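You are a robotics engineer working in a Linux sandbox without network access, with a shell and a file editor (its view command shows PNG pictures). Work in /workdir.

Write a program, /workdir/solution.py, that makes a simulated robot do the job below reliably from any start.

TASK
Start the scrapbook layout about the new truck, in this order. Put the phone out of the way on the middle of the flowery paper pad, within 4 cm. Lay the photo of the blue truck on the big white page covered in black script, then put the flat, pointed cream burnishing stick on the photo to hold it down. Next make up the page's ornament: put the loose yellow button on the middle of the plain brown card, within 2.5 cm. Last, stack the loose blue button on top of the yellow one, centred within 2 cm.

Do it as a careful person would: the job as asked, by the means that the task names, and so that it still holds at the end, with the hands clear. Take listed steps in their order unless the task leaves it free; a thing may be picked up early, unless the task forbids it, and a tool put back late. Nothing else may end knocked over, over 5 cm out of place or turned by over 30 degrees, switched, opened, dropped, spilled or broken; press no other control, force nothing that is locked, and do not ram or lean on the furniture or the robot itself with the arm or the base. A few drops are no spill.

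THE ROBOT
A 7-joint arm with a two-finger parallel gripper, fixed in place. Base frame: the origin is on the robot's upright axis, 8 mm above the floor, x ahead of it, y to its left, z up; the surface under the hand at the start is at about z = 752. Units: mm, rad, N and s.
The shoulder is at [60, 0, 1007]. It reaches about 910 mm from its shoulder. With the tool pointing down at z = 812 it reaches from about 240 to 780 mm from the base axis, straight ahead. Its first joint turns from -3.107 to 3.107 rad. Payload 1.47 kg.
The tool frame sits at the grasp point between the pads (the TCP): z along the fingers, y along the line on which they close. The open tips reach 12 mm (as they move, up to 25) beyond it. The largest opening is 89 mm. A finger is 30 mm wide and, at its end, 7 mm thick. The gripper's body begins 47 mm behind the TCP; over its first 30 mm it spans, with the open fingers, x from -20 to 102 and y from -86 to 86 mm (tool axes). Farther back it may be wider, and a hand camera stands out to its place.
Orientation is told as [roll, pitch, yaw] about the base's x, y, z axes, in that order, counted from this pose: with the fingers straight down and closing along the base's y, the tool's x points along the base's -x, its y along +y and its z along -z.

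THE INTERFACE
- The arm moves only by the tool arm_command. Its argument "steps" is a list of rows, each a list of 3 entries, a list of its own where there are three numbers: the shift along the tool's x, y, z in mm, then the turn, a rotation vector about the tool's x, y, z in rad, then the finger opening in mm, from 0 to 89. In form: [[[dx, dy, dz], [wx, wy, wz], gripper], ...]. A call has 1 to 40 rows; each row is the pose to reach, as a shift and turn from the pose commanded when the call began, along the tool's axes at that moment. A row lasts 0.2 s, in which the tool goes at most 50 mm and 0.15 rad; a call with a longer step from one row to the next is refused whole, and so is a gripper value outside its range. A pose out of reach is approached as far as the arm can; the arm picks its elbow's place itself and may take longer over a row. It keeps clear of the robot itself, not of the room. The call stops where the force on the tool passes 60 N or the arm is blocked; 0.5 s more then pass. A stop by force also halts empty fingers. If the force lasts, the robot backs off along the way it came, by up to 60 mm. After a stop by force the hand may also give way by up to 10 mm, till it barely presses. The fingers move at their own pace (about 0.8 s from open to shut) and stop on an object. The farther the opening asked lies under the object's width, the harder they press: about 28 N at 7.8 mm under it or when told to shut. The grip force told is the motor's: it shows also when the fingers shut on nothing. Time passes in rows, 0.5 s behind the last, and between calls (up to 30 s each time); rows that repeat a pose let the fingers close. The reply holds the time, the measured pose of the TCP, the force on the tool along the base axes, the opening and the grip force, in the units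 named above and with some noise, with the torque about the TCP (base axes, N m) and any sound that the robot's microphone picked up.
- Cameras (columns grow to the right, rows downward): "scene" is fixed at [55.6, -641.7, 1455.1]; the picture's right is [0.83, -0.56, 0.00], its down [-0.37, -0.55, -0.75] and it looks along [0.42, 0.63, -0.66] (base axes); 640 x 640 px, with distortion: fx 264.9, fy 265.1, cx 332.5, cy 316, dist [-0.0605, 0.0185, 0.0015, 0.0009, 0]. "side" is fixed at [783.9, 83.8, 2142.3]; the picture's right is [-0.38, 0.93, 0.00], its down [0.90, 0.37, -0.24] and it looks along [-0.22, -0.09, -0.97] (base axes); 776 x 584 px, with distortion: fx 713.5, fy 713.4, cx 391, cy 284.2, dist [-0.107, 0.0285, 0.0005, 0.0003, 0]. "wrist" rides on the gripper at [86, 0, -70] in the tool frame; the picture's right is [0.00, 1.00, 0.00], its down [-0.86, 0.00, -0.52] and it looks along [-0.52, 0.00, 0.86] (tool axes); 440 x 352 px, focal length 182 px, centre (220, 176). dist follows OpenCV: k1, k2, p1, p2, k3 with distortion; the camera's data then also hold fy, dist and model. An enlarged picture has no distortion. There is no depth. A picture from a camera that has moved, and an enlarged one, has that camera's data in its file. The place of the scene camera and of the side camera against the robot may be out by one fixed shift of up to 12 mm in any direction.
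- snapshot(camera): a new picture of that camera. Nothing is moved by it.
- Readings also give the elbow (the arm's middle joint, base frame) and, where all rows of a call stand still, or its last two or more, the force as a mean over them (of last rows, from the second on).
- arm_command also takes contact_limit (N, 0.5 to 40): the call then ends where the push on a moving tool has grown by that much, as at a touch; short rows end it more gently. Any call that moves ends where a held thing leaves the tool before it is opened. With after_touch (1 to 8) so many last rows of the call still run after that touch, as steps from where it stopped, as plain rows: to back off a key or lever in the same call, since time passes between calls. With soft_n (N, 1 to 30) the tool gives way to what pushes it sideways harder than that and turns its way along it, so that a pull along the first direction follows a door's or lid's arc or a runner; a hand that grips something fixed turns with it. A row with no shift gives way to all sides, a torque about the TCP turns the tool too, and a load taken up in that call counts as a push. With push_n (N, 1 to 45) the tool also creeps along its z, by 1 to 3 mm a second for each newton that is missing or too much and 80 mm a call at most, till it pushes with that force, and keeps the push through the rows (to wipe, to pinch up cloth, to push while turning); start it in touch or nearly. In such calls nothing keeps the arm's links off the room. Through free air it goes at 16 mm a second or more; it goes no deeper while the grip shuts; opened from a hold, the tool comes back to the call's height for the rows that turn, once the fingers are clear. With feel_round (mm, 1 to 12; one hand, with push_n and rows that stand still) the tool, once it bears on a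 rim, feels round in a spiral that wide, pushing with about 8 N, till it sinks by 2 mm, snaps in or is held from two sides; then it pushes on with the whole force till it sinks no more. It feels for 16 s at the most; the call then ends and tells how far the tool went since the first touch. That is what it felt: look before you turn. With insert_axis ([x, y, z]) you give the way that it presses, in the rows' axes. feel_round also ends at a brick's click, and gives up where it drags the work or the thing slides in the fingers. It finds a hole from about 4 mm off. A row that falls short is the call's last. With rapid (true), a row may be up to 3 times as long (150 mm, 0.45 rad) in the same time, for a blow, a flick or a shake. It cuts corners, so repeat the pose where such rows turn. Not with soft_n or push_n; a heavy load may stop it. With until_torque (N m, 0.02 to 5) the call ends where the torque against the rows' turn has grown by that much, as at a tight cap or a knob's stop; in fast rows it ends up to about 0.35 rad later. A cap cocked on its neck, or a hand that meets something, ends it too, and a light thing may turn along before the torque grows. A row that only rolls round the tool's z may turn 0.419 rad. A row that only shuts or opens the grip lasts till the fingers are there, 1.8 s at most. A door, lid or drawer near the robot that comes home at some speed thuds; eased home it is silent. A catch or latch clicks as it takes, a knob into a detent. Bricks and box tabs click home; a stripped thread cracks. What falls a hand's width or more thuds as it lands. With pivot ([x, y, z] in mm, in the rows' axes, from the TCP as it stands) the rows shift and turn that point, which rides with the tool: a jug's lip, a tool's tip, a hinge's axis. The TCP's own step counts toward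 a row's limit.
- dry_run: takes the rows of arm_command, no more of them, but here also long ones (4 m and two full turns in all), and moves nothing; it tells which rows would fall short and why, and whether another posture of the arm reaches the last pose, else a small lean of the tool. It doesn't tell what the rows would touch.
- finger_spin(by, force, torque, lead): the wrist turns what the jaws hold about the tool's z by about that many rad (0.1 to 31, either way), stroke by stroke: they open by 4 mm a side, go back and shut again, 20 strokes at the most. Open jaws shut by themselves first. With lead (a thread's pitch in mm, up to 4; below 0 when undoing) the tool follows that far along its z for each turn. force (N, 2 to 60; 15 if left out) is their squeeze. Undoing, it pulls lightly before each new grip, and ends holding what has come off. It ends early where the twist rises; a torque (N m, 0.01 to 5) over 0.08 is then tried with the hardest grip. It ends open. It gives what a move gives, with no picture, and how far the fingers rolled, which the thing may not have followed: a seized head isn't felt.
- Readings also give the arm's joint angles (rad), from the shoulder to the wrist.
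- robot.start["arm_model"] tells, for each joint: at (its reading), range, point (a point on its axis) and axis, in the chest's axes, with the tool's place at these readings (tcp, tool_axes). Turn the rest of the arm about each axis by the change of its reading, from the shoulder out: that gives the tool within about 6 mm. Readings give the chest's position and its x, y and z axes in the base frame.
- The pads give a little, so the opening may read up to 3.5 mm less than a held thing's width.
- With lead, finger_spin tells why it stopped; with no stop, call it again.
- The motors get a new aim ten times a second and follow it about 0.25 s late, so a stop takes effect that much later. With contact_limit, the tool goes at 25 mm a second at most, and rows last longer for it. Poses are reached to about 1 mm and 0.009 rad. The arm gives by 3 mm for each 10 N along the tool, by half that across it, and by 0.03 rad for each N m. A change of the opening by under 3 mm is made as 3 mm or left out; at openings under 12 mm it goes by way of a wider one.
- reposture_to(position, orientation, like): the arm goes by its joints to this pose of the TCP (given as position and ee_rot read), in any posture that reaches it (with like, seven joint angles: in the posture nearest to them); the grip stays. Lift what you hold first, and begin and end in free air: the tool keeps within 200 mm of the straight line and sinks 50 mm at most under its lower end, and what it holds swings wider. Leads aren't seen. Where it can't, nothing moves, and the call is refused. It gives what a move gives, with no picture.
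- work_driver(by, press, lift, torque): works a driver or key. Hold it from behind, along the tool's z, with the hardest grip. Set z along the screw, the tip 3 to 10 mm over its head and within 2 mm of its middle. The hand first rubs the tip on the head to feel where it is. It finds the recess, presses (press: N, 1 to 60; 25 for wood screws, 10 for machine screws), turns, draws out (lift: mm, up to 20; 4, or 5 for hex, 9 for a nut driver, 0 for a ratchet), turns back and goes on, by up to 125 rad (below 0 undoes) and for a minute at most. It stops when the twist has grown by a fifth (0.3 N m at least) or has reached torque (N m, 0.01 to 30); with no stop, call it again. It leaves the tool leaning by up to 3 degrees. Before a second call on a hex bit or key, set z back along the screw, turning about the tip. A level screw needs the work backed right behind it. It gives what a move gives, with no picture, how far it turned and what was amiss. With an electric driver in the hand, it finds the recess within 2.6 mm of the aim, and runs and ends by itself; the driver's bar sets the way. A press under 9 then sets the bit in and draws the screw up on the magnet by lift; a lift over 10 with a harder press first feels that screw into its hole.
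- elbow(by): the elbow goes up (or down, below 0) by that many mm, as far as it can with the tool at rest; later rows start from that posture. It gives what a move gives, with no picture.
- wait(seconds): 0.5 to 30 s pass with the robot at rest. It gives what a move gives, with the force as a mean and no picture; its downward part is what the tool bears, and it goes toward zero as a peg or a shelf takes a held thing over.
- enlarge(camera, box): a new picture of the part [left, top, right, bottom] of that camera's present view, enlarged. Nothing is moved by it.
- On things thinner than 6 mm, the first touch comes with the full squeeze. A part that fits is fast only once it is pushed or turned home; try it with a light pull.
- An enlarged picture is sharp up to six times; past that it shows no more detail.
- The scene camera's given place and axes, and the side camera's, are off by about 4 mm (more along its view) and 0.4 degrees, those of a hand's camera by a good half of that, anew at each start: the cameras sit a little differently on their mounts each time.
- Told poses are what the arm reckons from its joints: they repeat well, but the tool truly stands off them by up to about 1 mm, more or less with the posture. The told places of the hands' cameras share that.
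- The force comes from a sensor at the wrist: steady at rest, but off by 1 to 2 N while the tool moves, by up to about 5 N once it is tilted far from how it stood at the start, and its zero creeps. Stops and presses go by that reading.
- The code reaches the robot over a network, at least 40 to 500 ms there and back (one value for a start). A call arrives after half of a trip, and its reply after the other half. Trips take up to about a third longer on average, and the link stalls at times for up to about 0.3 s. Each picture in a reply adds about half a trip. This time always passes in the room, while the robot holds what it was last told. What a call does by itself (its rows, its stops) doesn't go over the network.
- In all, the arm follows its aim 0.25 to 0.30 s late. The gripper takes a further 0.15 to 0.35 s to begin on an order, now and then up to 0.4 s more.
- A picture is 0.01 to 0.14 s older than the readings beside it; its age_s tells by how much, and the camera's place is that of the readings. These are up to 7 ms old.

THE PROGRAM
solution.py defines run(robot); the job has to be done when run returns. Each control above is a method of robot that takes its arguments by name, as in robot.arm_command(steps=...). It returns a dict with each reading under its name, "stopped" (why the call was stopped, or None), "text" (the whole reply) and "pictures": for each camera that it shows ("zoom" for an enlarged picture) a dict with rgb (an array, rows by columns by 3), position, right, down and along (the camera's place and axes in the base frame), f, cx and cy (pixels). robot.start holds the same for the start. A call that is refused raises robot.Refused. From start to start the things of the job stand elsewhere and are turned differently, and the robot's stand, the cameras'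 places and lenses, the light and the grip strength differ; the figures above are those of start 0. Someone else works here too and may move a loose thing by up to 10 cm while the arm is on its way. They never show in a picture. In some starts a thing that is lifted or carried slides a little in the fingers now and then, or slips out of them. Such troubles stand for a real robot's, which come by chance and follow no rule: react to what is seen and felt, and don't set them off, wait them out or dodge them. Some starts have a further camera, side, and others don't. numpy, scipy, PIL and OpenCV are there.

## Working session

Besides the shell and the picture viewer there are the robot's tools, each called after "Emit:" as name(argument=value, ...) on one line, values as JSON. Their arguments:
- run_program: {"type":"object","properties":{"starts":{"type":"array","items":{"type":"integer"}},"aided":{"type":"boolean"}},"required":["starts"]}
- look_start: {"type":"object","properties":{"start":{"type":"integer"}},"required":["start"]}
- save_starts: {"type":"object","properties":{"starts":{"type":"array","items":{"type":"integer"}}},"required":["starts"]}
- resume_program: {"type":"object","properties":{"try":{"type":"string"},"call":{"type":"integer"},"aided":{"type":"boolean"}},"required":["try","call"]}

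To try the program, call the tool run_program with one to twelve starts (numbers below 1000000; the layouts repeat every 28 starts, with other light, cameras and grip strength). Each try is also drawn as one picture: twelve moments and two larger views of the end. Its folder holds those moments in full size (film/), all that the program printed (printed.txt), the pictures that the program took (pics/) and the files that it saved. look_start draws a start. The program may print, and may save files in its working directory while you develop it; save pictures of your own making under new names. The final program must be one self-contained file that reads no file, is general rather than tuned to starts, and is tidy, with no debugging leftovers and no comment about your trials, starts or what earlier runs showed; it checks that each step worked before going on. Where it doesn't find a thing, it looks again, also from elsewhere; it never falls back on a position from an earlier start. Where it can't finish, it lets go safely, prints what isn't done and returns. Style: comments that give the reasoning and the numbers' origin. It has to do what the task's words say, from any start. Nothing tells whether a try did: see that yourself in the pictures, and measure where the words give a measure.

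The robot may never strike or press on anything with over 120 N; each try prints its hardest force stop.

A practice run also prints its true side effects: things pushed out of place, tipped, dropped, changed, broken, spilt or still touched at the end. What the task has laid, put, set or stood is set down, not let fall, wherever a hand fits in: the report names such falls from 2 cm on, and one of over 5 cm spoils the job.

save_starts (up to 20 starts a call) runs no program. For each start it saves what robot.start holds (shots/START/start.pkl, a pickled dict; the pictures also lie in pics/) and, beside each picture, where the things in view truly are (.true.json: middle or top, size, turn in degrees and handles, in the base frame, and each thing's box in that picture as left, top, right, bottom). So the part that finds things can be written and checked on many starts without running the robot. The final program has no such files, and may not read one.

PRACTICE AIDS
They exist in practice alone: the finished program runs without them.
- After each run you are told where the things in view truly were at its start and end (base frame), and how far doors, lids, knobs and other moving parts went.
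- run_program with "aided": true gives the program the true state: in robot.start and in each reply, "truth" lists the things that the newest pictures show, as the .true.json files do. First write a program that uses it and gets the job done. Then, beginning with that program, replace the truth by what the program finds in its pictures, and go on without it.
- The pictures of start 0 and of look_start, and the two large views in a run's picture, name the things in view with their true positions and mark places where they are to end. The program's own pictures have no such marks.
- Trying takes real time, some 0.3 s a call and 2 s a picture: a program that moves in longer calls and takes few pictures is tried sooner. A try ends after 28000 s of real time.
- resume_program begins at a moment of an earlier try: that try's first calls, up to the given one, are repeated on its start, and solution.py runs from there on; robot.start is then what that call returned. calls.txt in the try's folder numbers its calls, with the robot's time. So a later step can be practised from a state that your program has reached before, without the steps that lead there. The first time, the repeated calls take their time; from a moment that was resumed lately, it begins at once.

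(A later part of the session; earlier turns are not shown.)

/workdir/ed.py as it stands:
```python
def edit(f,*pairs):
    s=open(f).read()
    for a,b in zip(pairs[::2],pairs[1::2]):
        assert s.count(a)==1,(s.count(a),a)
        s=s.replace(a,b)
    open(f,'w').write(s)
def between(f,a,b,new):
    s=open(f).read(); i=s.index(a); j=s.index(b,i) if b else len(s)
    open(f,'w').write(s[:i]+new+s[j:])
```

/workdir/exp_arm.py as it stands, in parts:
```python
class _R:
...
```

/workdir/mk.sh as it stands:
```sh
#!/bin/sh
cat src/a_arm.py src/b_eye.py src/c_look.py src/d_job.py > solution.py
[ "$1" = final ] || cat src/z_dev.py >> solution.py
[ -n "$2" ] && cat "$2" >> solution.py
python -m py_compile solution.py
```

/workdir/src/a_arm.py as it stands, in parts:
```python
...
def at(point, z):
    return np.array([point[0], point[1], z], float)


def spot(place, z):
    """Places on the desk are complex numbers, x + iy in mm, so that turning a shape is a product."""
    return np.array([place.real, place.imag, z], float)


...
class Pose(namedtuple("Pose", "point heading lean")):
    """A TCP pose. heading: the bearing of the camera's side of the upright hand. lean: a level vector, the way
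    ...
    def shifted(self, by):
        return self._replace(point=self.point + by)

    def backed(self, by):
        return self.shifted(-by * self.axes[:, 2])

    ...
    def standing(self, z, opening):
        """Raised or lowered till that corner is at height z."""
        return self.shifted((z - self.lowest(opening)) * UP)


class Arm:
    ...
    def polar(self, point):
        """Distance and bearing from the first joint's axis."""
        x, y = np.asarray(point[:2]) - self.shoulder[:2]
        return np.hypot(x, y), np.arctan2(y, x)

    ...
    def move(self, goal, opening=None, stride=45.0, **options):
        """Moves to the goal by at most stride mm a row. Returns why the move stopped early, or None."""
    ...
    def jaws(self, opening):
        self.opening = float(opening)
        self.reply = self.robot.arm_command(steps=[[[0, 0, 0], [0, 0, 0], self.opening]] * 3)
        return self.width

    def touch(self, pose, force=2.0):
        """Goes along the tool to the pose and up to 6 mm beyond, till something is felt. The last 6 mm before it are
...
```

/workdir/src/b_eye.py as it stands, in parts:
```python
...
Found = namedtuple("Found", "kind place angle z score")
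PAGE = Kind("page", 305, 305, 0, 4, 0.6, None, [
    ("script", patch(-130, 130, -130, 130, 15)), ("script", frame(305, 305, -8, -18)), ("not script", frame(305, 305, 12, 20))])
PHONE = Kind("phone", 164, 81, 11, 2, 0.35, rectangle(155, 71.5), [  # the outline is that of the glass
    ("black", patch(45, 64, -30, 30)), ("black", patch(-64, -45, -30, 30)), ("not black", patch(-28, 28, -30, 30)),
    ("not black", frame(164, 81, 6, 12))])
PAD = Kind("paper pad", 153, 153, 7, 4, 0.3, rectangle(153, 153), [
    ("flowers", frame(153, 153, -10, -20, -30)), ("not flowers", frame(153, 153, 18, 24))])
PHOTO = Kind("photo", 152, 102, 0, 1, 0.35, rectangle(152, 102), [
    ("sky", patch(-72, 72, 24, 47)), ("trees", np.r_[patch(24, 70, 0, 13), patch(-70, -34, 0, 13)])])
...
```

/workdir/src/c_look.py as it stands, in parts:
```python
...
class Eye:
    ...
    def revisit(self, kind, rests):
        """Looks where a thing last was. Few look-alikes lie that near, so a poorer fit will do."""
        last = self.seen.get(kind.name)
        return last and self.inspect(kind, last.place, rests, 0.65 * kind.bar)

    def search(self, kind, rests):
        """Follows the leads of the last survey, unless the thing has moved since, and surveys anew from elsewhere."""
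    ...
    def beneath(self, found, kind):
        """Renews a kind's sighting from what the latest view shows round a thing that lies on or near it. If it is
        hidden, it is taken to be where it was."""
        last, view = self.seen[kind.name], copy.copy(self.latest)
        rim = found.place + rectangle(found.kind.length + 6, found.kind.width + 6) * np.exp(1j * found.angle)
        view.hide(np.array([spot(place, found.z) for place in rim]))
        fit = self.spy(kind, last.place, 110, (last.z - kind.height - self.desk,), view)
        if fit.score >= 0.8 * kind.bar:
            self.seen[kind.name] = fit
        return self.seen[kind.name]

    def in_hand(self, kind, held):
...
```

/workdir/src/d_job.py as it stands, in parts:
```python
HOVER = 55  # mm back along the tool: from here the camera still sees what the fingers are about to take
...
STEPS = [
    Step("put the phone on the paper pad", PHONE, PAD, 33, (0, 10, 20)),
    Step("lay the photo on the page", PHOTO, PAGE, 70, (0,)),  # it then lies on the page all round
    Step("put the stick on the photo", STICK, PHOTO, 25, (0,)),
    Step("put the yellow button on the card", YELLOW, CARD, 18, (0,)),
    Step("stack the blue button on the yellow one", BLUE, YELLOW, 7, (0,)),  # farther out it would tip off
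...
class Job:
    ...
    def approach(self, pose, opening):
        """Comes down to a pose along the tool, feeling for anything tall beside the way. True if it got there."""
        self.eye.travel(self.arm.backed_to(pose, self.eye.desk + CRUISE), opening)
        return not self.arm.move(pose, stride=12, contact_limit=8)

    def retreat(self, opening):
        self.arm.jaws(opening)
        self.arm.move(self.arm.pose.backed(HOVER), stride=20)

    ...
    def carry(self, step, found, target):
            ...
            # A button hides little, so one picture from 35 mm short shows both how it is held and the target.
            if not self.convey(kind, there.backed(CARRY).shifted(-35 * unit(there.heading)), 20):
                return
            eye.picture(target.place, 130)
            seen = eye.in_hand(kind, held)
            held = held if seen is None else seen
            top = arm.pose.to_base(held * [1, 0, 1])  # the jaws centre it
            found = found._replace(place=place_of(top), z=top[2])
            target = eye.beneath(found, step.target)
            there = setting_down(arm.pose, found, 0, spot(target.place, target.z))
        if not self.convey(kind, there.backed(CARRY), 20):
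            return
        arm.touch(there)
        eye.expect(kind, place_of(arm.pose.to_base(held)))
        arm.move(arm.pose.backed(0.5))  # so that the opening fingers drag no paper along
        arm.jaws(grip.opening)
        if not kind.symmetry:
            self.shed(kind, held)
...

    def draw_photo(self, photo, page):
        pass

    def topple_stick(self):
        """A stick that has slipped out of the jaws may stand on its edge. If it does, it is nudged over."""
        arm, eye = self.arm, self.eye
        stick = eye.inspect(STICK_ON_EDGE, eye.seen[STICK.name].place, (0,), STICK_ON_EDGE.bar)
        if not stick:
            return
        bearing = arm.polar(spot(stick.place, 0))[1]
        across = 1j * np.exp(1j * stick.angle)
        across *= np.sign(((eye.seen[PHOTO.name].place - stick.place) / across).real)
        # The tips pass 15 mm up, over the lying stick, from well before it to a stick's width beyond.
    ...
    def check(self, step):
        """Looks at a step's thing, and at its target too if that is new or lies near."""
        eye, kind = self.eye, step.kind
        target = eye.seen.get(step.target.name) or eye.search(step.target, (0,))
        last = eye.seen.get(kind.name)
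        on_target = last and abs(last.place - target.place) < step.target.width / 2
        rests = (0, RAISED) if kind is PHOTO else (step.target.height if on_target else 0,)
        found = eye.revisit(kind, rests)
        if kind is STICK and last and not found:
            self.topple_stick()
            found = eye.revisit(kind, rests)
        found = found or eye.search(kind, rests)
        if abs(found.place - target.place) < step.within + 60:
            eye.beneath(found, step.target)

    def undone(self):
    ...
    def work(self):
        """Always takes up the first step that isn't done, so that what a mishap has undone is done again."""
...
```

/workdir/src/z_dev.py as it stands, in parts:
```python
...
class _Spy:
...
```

```bash
cd /workdir && python lg.py
```

```text
start2 sv 1 carr 5 lay 1 DONE #158 cpu 34 | pad:65,42,44 phone:79,78h,77,78 page:99,99,96 photo:89,84h,84,85,62,84 stick:93,64h,64,64 card:96,97,86,97,97 yello:97,97h,97!,97,96h,42g,88g,97,96,0,0 blue:97,97h,15g,64g,97,97
     #101 MOVE P(282,359,815.1 h1.02 l0.00,0.00) stopped in row 25: the held thing left the tool err 54.6 [0.201, 0.22, 0.703, 2.3
start7 sv 1 carr 7 lay 1 DONE #191 cpu 46 | pad:60,49,48 phone:82,80h,80,79 page:98,94,97 photo:92,89h,76,76,56,75 stick:80,85h,40,61,24h,61,62 card:96,89,97,96 yello:97,96h,96!,96,94h,36g,89g,96,96,0,0 blue:97,95h,96!,96,93h,32g,94g,96,96
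     #81 MOVE P(570,144,811.2 h-5.99 l-0.01,0.00) stopped in row 11: the held thing left the tool err 145.1 [0.257, 0.082, 0.192, 
     #118 MOVE P(162,367,811.0 h1.30 l-0.00,-0.00) stopped in row 15: the held thing left the tool err 103.5 [0.555, 0.18, 0.527, 
     #156 MOVE P(160,363,814.9 h1.30 l0.00,-0.00) stopped in row 11: the held thing left the tool err 153.3 [0.604, 0.325, 0.466, 
start19 sv 1 carr 4 lay 1 DONE #147 cpu 41 | pad:54,43,43 phone:81,81h,76,77 page:90,76,94 photo:89,81h,79,80,61,81 stick:32,32,85,84h,65,65 card:97,90,97,97 yello:97,93h,26g,69g,96,96,0,0 blue:97,96h,20g,62g,97,97
start23 sv 1 carr 5 lay 1 DONE #159 cpu 34 | pad:62,43,43 phone:82,74h,78,79 page:99,90,89 photo:91,89h,77,78,59,79 stick:69,52h,65,65 card:96,89,97,97 yello:85,95h,27g,82g,96,96,2,2 blue:97,96h,97!,97,96h,20g,69g,97,97
     #126 miss P(534,125,780.2 h0.26 l0.00,0.00) 38 -> None 
     #126 take <blue button 532.2,124.9 a0 z759.0 s0.97> G(P(532,125,780.2 h0.26 l0.00,0.00) c0.00) -> None 
```

```bash
cd /workdir && sed -n '/^#117/,/^#134/p' runs/019_start23/log.txt | grep -v "carry\|choose" | cut -c1-150; grep -h "in_hand" runs/019_*/log.txt | cut -c1-90; grep -h "touch" runs/019_start7/log.txt | cut -c1-130
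```

```text
#117 spy blue button 532,125 110 [0] -> <blue button 532.2,124.9 a0 z759.0 s0.97> 
#120 spy blue button 532,125 15 [0.0] -> <blue button 534.0,124.9 a0 z759.0 s0.96> 
#121    truth button [486.0, 53.0, 756.0] -26.0 0
#122 touch P(534,125,779.3 h0.26 l0.00,0.00) -> None at P(533,125,778.3 h0.26 l-0.00,-0.00) low 754.0 w 37.7
#124 jaws 0 -> 0.0 
#125 jaws 38 -> 38.0 
#126 miss P(534,125,780.2 h0.26 l0.00,0.00) 38 -> None 
#126 take <blue button 532.2,124.9 a0 z759.0 s0.97> G(P(532,125,780.2 h0.26 l0.00,0.00) c0.00) -> None 
#129 spy blue button 532,125 110 [0] -> <blue button 485.6,53.9 a0 z759.0 s0.97> 
#131 spy blue button 486,54 110 [0] -> <blue button 485.3,53.8 a0 z759.0 s0.97> 
#134 spy blue button 485,54 15 [0.0] -> <blue button 486.6,52.8 a0 z759.0 s0.96> 
#107 in_hand yellow button [0.6 0.4 21.1] -> [1.9 -0.7 21.1] 
#113 in_hand yellow button [1.9 -0.7 21.1] -> [1.7 -0.1 21.1] 
#129 in_hand blue button [-0.4 -0.2 21.5] -> [0.4 -0.8 21.5] 
#135 in_hand blue button [0.4 -0.8 21.5] -> [-0.8 0.4 21.5] 
#118 in_hand yellow button [-0.5 0.2 21.1] -> [0.6 -1.4 21.1] 
#124 in_hand yellow button [0.6 -1.4 21.1] -> [0.9 0.1 21.1] 
#140 in_hand blue button [0.0 -0.1 21.1] -> [2.1 -0.6 21.1] 
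#146 in_hand blue button [2.1 -0.6 21.1] -> [0.5 -0.3 21.1] 
#105 in_hand yellow button [-9.4 -0.5 21.9] -> [-8.8 -1.1 22.0] 
#111 in_hand yellow button [-8.8 -1.1 22.0] -> [-8.4 0.4 22.0] 
#141 in_hand blue button [-0.2 0.0 21.2] -> [1.0 -0.8 21.2] 
#147 in_hand blue button [1.0 -0.8 21.2] -> [-0.4 0.6 21.2] 
#135 in_hand yellow button [4.3 -0.3 21.4] -> [5.7 -1.1 21.4] 
#141 in_hand yellow button [5.7 -1.1 21.4] -> [5.8 -0.2 21.4] 
#173 in_hand blue button [0.5 0.2 21.4] -> [2.3 -1.5 21.4] 
#179 in_hand blue button [2.3 -1.5 21.4] -> [1.5 -3.8 21.3] 
#34 touch P(622,87,775.5 h1.17 l0.15,0.35) -> None at P(622,86,775.5 h1.17 l0.15,0.36) low 758.5 w 88.8
#41 touch P(554,631,785.9 h0.91 l0.24,0.30) -> None at P(554,632,785.3 h0.91 l0.23,0.31) low 765.3 w 80.8
#77 touch P(294,172,783.0 h5.71 l0.00,0.00) -> None at P(295,172,782.6 h-0.58 l-0.00,0.01) low 758.1 w 38.1
#93 touch P(376,191,783.0 h6.10 l0.00,0.00) -> None at P(376,191,783.4 h-0.18 l-0.01,0.00) low 758.9 w 37.6
#99 touch P(546,137,784.0 h-5.99 l-0.01,-0.00) -> None at P(547,137,784.8 h0.29 l-0.01,0.01) low 759.4 w 22.1
#114 touch P(471,349,783.0 h0.79 l0.00,0.00) -> None at P(472,350,782.2 h0.78 l-0.01,0.00) low 757.7 w 37.6
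#130 touch P(298,381,783.0 h1.05 l0.00,0.00) -> None at P(298,381,782.9 h1.05 l-0.00,-0.00) low 758.5 w 37.6
#138 touch P(170,395,784.1 h1.30 l0.00,-0.01) -> None at P(170,395,784.3 h1.29 l0.00,-0.01) low 759.0 w 21.6
#152 touch P(451,436,783.0 h0.79 l0.00,0.00) -> None at P(450,436,782.3 h0.79 l0.00,-0.00) low 758.0 w 38.1
#168 touch P(337,433,783.0 h0.79 l0.00,0.00) -> None at P(337,433,783.9 h0.79 l0.00,-0.00) low 759.5 w 37.6
#176 touch P(170,396,788.0 h1.30 l0.00,0.00) -> None at P(170,396,787.8 h1.30 l0.00,-0.00) low 762.6 w 22.1
```

```bash
cd /workdir && grep "calibrate" runs/019_start2/log.txt; sed -n '/choose_pinch/,/lay_photo/p' runs/019_start2/log.txt | cut -c1-130; python - <<'E'
s=open('exp_arm.py').read()
s+='''
def resumed(robot, mount, desk):
    r=_R(_Spy(robot)); a=r.wait(seconds=.5); b=r.snapshot(camera="wrist")
    r.start=dict(r.start, **a); r.start["pictures"]=b["pictures"]
    job=Job(r); job.eye.mount=np.array(mount)*[1,1,1,1e-3,1e-3,1e-3]; job.eye.desk=desk
    return job
'''
open('exp_arm.py','w').write(s)
E
```

```text
#24 calibrate -> None [-2.1  3.5  1.4] [-4.2  1.3 -0.7] desk 762.6
#50 choose_pinch <photo 418.7,188.2 a4 z773.6 s0.89> <page 468.9,-51.8 a6 z762.6 s1.00> -> [[415,239 0,-1 0,1 51] [465,-1 0,-1 0,1
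#53 spy photo 419,188 15 [11] -> <photo 419.9,186.7 a5 z773.6 s0.84> 
#57    truth truck photo [419.0, 184.0, 775.0]  
#59    truth truck photo [419.0, 182.0, 777.0]  
#59 jaws 0 -> 1.6 
#60    truth truck photo [418.0, 196.0, 820.0]  
#61    truth truck photo [469.0, -64.0, 821.0]  
#62    truth truck photo [469.0, -48.0, 769.0]  
#63    truth truck photo [469.0, -52.0, 770.0]  
#63 jaws 14 -> 13.6 
#64    truth truck photo [469.0, -52.0, 764.0]  
#65 jaws 14 -> 13.6 
#66 lay_photo <photo 418.7,188.2 a4 z773.6 s0.89> <page 468.9,-51.8 a6 z762.6 s1.00> -> None 
```

```bash
cd /workdir && python - <<'E'
from ed import *
edit('src/d_job.py','''    def draw_photo(self, photo, page):
        pass
''','''    def draw_photo(self, photo, page):
        """A photo that lies flat can't be pinched. The fingertips hold it better than the desk does, so they press
        on its rear part and slide it, till it is well on the page."""
        arm, opening = self.arm, 40
        toward = (page.place - photo.place) / abs(page.place - photo.place)
        rear = spot(photo.place - 18 * toward, 0)
        pose = Pose(rear, arm.polar(rear)[1], np.zeros(3)).standing(photo.z, opening)
        if self.approach(pose.backed(HOVER), opening):
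            arm.touch(pose)
            arm.move(arm.pose.shifted(spot(page.place - photo.place - 40 * toward, 0)), stride=6, push_n=4)
        self.retreat(opening)
''')
E
cat > x1.py <<'E'
def run(robot):
    job=resumed(robot,[-2.1,3.5,1.4,-4.2,1.3,-0.7],762.6); arm,eye=job.arm,job.eye
    arm.opening=0
    p=arm.pose.shifted([-108,-35,0]); arm.move(p,stride=20)
    arm.move(p.shifted([0,24,-71]),stride=6); arm.jaws(14); arm.move(arm.pose.shifted([0,20,2]),stride=4); job.retreat(14)
    eye.seen={"page":Found(PAGE,469-52j,0.1,762.6,1),"photo":Found(PHOTO,310+165j,0,762.6,0),
      "phone":Found(PHONE,0,0,0,1),"paper pad":Found(PAD,0,0,0,1)}
    del STEPS[2:]
    job.work()
E
cat exp_arm.py x1.py > x.py; ./mk.sh dev x.py
```

```text
(no output)
```

Emit:
resume_program(try="019_start2", call=60, aided=true)

```text
start 2: the program ran to its end; ended at 200 s after 39 calls; force stops 0; side effects: none; picture: runs/020_start2/film.png
truly, at the start (base frame, mm): phone middle [486.0, 8.0, 770.0], turned 66.0 degrees; paper pad middle [719.0, 364.0, 767.0], turned 78.0 degrees; truck photo middle [419.0, 187.0, 775.0], its own corners [[339.0, 233.0, 774.0], [346.0, 131.0, 774.0], [498.0, 142.0, 774.0], [491.0, 243.0, 774.0]], 100% lying open; script scrapbook page middle [470.0, -51.0, 764.0], its own corners [[304.0, 86.0, 764.0], [334.0, -217.0, 764.0], [637.0, -187.0, 764.0], [607.0, 116.0, 764.0]], 100% lying open; paper burnisher middle [303.0, 268.0, 767.0], turned 160.0 degrees; button middle [625.0, 158.0, 765.0], turned -153.0 degrees; kraft card middle [300.0, 387.0, 764.0], its own corners [[244.0, 417.0, 764.0], [255.0, 342.0, 764.0], [356.0, 357.0, 764.0], [345.0, 432.0, 764.0]], 100% lying open; button middle [498.0, 239.0, 765.0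], turned -169.0 degrees; pink dotted paper middle [465.0, 371.0, 765.0], its own corners [[375.0, 431.0, 765.0], [405.0, 282.0, 765.0], [555.0, 311.0, 765.0], [525.0, 461.0, 765.0]], 100% lying open; green sprig paper middle [470.0, 380.0, 764.0], its own corners [[386.0, 447.0, 764.0], [403.0, 296.0, 764.0], [554.0, 312.0, 764.0], [538.0, 464.0, 764.0]], 100% lying open; yellow check paper middle [475.0, 388.0, 764.0], its own corners [[398.0, 463.0, 764.0], [401.0, 310.0, 764.0], [553.0, 314.0, 764.0], [550.0, 466.0, 764.0]], 100% lying open; road trip stamp middle [234.0, 558.0, 777.0], turned -78.0 degrees; embossing crank middle [474.0, 563.0, 887.0], turned to 0.0 degrees (shut 0.0, open 1440.0)
truly, at the end (base frame, mm): phone middle [721.0, 364.0, 776.0], turned 119.0 degrees; paper pad middle [719.0, 364.0, 767.0], turned 78.0 degrees; truck photo middle [445.0, -19.0, 764.0], its own corners [[365.0, 25.0, 764.0], [374.0, -76.0, 764.0], [526.0, -63.0, 764.0], [517.0, 38.0, 764.0]], 100% lying open; script scrapbook page middle [537.0, -180.0, 764.0], its own corners [[366.0, -48.0, 764.0], [405.0, -351.0, 764.0], [707.0, -312.0, 764.0], [669.0, -10.0, 764.0]], 100% lying open; paper burnisher middle [303.0, 268.0, 767.0], turned 160.0 degrees; button middle [625.0, 158.0, 765.0], turned -153.0 degrees; kraft card middle [300.0, 387.0, 764.0], its own corners [[244.0, 417.0, 764.0], [255.0, 342.0, 764.0], [356.0, 357.0, 764.0], [345.0, 432.0, 764.0]], 100% lying open; button middle [498.0, 239.0, 765.0], turned -169.0 degrees; eraser middle [484.0, 179.0, 769.0], turned 12.0 degrees; stamp cleaning pad lid middle [740.0, 26.0, 775.0], turned -85.0 degrees; stamp cleaning pad middle [740.0, 26.0, 770.0], turned -85.0 degrees; journaling pen middle [728.0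, -136.0, 768.0], turned -82.0 degrees; teal ink pad lid middle [731.0, 121.0, 775.0], turned -85.0 degrees
truly, parts that move: embossing crank turns from 0 (shut) to 1440 (open) degrees: 0 at the start, 0 to 0 on the way, 0 at the end; embossing folder's lid turns from 0 (shut) to 110 (open) degrees: -0 at the start, -0 to -0 on the way, -0 at the end; embossing folder slides from 0 (shut) to 200 (open) mm: 0 at the start, 0 to 0 on the way, 0 at the end; paper pad's cover turns from 0 (shut) to 180 (open) degrees: -0 at the start, -0 to -0 on the way, -0 at the end; punch lever turns from 0 (shut) to 12 (open) degrees: -0 at the start, -0 to -0 on the way, -0 at the end
```

```bash
cd /workdir && cut -c1-150 $(ls -d runs/* | tail -1)/log.txt | head -60
```

```text
#1    truth phone [721.0, 364.0, 776.0] 119.0 0
#1    truth paper pad [719.0, 364.0, 767.0] 78.0 0
#1    truth truck photo [418.0, 196.0, 820.0]  
#1    truth script scrapbook page [471.0, -50.0, 764.0]  
#1    truth paper burnisher [303.0, 268.0, 767.0] 160.0 0
#1    truth button [625.0, 158.0, 765.0] -153.0 0
#1    truth kraft card [300.0, 387.0, 764.0]  
#1    truth button [498.0, 239.0, 765.0] -169.0 0
#2    truth eraser [419.0, 187.0, 769.0] 5.0 0
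#3    truth truck photo [310.0, 161.0, 820.0]  
#4    truth truck photo [311.0, 176.0, 768.0]  
#5    truth truck photo [312.0, 170.0, 764.0]  
#5 jaws 14 -> 13.6 
#7 jaws 14 -> 13.6 
#11 spy photo 310,165 110 [0 11] -> <photo 312.2,171.1 a5 z762.6 s0.90> 
#15 touch P(302,186,786.7 h0.66 l0.00,0.00) -> None at P(302,186,788.6 h0.66 l-0.00,0.00) low 764.4 w 39.6
#16    truth truck photo [424.0, 40.0, 764.0]  
#16    truth script scrapbook page [527.0, -156.0, 764.0]  
#16    truth eraser [484.0, 179.0, 769.0] 12.0 0
#17    truth truck photo [446.0, -19.0, 764.0]  
#17    truth script scrapbook page [537.0, -180.0, 764.0]  
#18 jaws 40 -> 40.0 
#19 draw_photo <photo 312.2,171.1 a5 z762.6 s0.90> <page 469.0,-52.0 a6 z762.6 s1.00> -> None 
#22 spy photo 312,171 110 [0 11] -> <photo 312.2,171.1 a0 z0.0 s0.00> 
#24 spy photo 312,171 110 [0 11] -> <photo 312.2,171.1 a0 z0.0 s0.00> 
#30 MOVE P(351,407,1072.6 h0.95 l0.31,0.44) None err 2.5 [0.356, -0.37, 0.536, 2.257, 0.333, 0.679, -0.241] 88.8
#37 survey -> None 
#37 leads photo -> [<photo 447.1,-18.0 a5 z762.6 s0.77>] 
#39 spy photo 447,-18 110 [0 11] -> <photo 446.5,-18.4 a5 z762.6 s0.89> 
#39 spy page 469,-52 110 [0.0]  -> <page 519.0,-61.1 a90 z762.6 s0.15> 
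#39 work -> None 
```

```bash
cd /workdir && head -3 runs/020_start2/calls.txt; sed -n '73,77p' runs/020_start2/calls.txt; cat src/a_arm.py exp_arm.py > solution.py; cat >> solution.py <<'E'
def run(robot):
    arm=Arm(_R(robot)); arm.opening=40
    def T(n): return [t for t in arm.reply["truth"] if t["name"]==n][0]
    print(T("truck photo"))
    def show(tag):
        print(tag, "fz",arm.reply["contact_force"][2], "photo",T("truck photo")["centre"], "page",T("script scrapbook page")["centre"], "rel y", T("truck photo")["centre"][1]-T("script scrapbook page")["centre"][1])
    def rows(ds,**k):
        ax=arm.pose.axes
        arm.reply=robot.arm_command(steps=[[(ax.T@np.array(d,float)).tolist(),[0,0,0],40] for d in ds],**k)
    arm.move(arm.pose.backed(-1)); show("press"); z=arm.pose.point[2]
    def back():
        gap=T("truck photo")["centre"][1]-T("script scrapbook page")["centre"][1]
        p=arm.pose.shifted([0,215-gap,0]); arm.move(p._replace(point=at(p.point,z-.5),lean=np.zeros(3)),stride=15); show(" back")
    rows([[0,-45,0],[0,-55,0]]); show("fast"); back()
    rows([[0,-55,0],[0,-55,0]],rapid=True); show("rapid"); back()
    rows([[6*(-1)**(i//2),-15-i,0] for i in range(36)]); show("saw"); back()
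    rows([[0,-3*i,0] for i in range(1,19)]); show("slow"); back()
    rows([[0,-45,0],[0,-55,0]]); show("fast"); back()
    rows([[0,-55,0],[0,-55,0]],rapid=True); show("rapid"); back()
E
```

```text
1 1.6 s arm_command
2 5.2 s reposture_to
3 5.4 s snapshot
73 149.5 s arm_command
74 152.8 s arm_command
75 154.9 s arm_command
76 163.6 s arm_command
77 167.7 s arm_command
```

Emit:
resume_program(try="020_start2", call=75, aided=true)

```text
start 2: the program ran to its end; ended at 182 s after 13 calls; force stops 0; side effects: photo truck is still touched; picture: runs/021_start2/film.png
truly, at the start (base frame, mm): phone middle [486.0, 8.0, 770.0], turned 66.0 degrees; paper pad middle [719.0, 364.0, 767.0], turned 78.0 degrees; truck photo middle [419.0, 187.0, 775.0], its own corners [[339.0, 233.0, 774.0], [346.0, 131.0, 774.0], [498.0, 142.0, 774.0], [491.0, 243.0, 774.0]], 100% lying open; script scrapbook page middle [470.0, -51.0, 764.0], its own corners [[304.0, 86.0, 764.0], [334.0, -217.0, 764.0], [637.0, -187.0, 764.0], [607.0, 116.0, 764.0]], 100% lying open; paper burnisher middle [303.0, 268.0, 767.0], turned 160.0 degrees; button middle [625.0, 158.0, 765.0], turned -153.0 degrees; kraft card middle [300.0, 387.0, 764.0], its own corners [[244.0, 417.0, 764.0], [255.0, 342.0, 764.0], [356.0, 357.0, 764.0], [345.0, 432.0, 764.0]], 100% lying open; button middle [498.0, 239.0, 765.0], turned -169.0 degrees; pink dotted paper middle [465.0, 371.0, 765.0], its own corners [[375.0, 431.0, 765.0], [405.0, 282.0, 765.0], [555.0, 311.0, 765.0], [525.0, 461.0, 765.0]], 100% lying open; green sprig paper middle [470.0, 380.0, 764.0], its own corners [[386.0, 447.0, 764.0], [403.0, 296.0, 764.0], [554.0, 312.0, 764.0], [538.0, 464.0, 764.0]],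 100% lying open; yellow check paper middle [475.0, 388.0, 764.0], its own corners [[398.0, 463.0, 764.0], [401.0, 310.0, 764.0], [553.0, 314.0, 764.0], [550.0, 466.0, 764.0]], 100% lying open; road trip stamp middle [234.0, 558.0, 777.0], turned -78.0 degrees; embossing crank middle [474.0, 563.0, 887.0], turned to 0.0 degrees (shut 0.0, open 1440.0)
truly, at the end (base frame, mm): phone middle [721.0, 364.0, 776.0], turned 119.0 degrees; paper pad middle [719.0, 364.0, 767.0], turned 78.0 degrees; truck photo middle [308.0, 84.0, 764.0], its own corners [[227.0, 128.0, 764.0], [236.0, 27.0, 764.0], [388.0, 40.0, 764.0], [379.0, 142.0, 764.0]], 100% lying open; script scrapbook page middle [503.0, -129.0, 764.0], its own corners [[309.0, -35.0, 764.0], [409.0, -323.0, 764.0], [697.0, -222.0, 764.0], [597.0, 65.0, 764.0]], 100% lying open; paper burnisher middle [303.0, 268.0, 767.0], turned 160.0 degrees; button middle [625.0, 158.0, 765.0], turned -153.0 degrees; kraft card middle [300.0, 387.0, 764.0], its own corners [[244.0, 417.0, 764.0], [255.0, 342.0, 764.0], [356.0, 357.0, 764.0], [345.0, 432.0, 764.0]], 100% lying open; button middle [498.0, 239.0, 765.0], turned -169.0 degrees; eraser middle [419.0, 187.0, 769.0], turned 5.0 degrees; pink dotted paper middle [465.0, 371.0, 765.0], its own corners [[375.0, 431.0, 765.0], [405.0, 282.0, 765.0], [555.0, 311.0, 765.0], [525.0, 461.0, 765.0]], 100% lying open; green sprig paper middle [470.0, 380.0, 764.0], its own corners [[386.0, 447.0, 764.0], [403.0, 296.0, 764.0], [554.0, 312.0, 764.0], [538.0, 464.0, 764.0]], 100% lying open; yellow check paper middle [475.0, 388.0, 764.0], its own corners [[398.0, 463.0, 764.0], [401.0, 310.0, 764.0], [553.0, 314.0, 764.0], [550.0, 466.0, 764.0]], 100% lying open; teal ink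 pad lid middle [731.0, 121.0, 775.0], turned -85.0 degrees; black ink pad lid middle [722.0, 215.0, 775.0], turned -85.0 degrees; stamp cleaning pad lid middle [740.0, 26.0, 775.0], turned -85.0 degrees; stamp cleaning pad middle [740.0, 26.0, 770.0], turned -85.0 degrees
truly, parts that move: embossing crank turns from 0 (shut) to 1440 (open) degrees: 0 at the start, 0 to 0 on the way, 0 at the end; paper pad's cover turns from 0 (shut) to 180 (open) degrees: -0 at the start, -0 to -0 on the way, -0 at the end; embossing folder's lid turns from 0 (shut) to 110 (open) degrees: -0 at the start, -0 to -0 on the way, -0 at the end; embossing folder slides from 0 (shut) to 200 (open) mm: 0 at the start, 0 to 0 on the way, 0 at the end
{'name': 'truck photo', 'centre': [312.0, 170.0, 764.0], 'corners': [[392.0, 126.0, 764.0], [384.0, 227.0, 764.0], [232.0, 215.0, 764.0], [240.0, 114.0, 764.0]], 'top_z': 764.0, 'own_corners': [[232.0, 215.0, 764.0], [240.0, 114.0, 764.0], [392.0, 126.0, 764.0], [384.0, 227.0, 764.0]], 'lies_open': 1.0}
press fz 2.0 photo [312.0, 170.0, 764.0] page [471.0, -50.0, 764.0] rel y 220.0
fast fz 3.3 photo [312.0, 115.0, 764.0] page [476.0, -70.0, 764.0] rel y 185.0
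 back fz 4.8 photo [312.0, 144.0, 764.0] page [476.0, -70.0, 764.0] rel y 214.0
rapid fz 3.8 photo [312.0, 91.0, 764.0] page [484.0, -97.0, 764.0] rel y 188.0
 back fz 4.9 photo [312.0, 117.0, 764.0] page [484.0, -97.0, 764.0] rel y 214.0
saw fz 5.7 photo [307.0, 68.0, 764.0] page [493.0, -108.0, 764.0] rel y 176.0
 back fz 6.2 photo [306.0, 106.0, 764.0] page [493.0, -108.0, 764.0] rel y 214.0
slow fz 5.4 photo [306.0, 53.0, 764.0] page [498.0, -117.0, 764.0] rel y 170.0
 back fz 9.6 photo [307.0, 96.0, 764.0] page [498.0, -117.0, 764.0] rel y 213.0
fast fz 7.1 photo [307.0, 43.0, 764.0] page [501.0, -124.0, 764.0] rel y 167.0
 back fz 10.8 photo [308.0, 90.0, 764.0] page [501.0, -124.0, 764.0] rel y 214.0
rapid fz 10.4 photo [307.0, 37.0, 764.0] page [503.0, -129.0, 764.0] rel y 166.0
 back fz 10.5 photo [308.0, 84.0, 764.0] page [503.0, -129.0, 764.0] rel y 213.0
```

```bash
cd /workdir && python - <<'E'
from ed import *
edit('src/c_look.py','''"""Renews a kind's sighting from what the latest view shows round a thing that lies on or near it. If it is
        hidden, it is taken to be where it was."""''','''"""Renews a kind's sighting from what the latest view shows round a thing that lies on or near it.
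        Returns it, or None if it isn't to be seen."""''',
'''        if fit.score >= 0.8 * kind.bar:
            self.seen[kind.name] = fit
        return self.seen[kind.name]
''','''        if fit.score < 0.8 * kind.bar:
            return None
        self.seen[kind.name] = fit
        return fit
''')
edit('src/d_job.py','target = eye.beneath(found, step.target)\n','target = eye.beneath(found, step.target) or target\n',
'''        if abs(found.place - target.place) < step.within + 60:
            eye.beneath(found, step.target)
''','''        apart = abs(found.place - target.place)
        hidden = step.target.width <= kind.width and apart < step.within
        if apart < step.within + 60 and not eye.beneath(found, step.target) and not hidden:
            if not eye.revisit(step.target, (0,)):
                eye.search(step.target, (0,))
''')
E
./mk.sh dev
```

```text
(no output)
```

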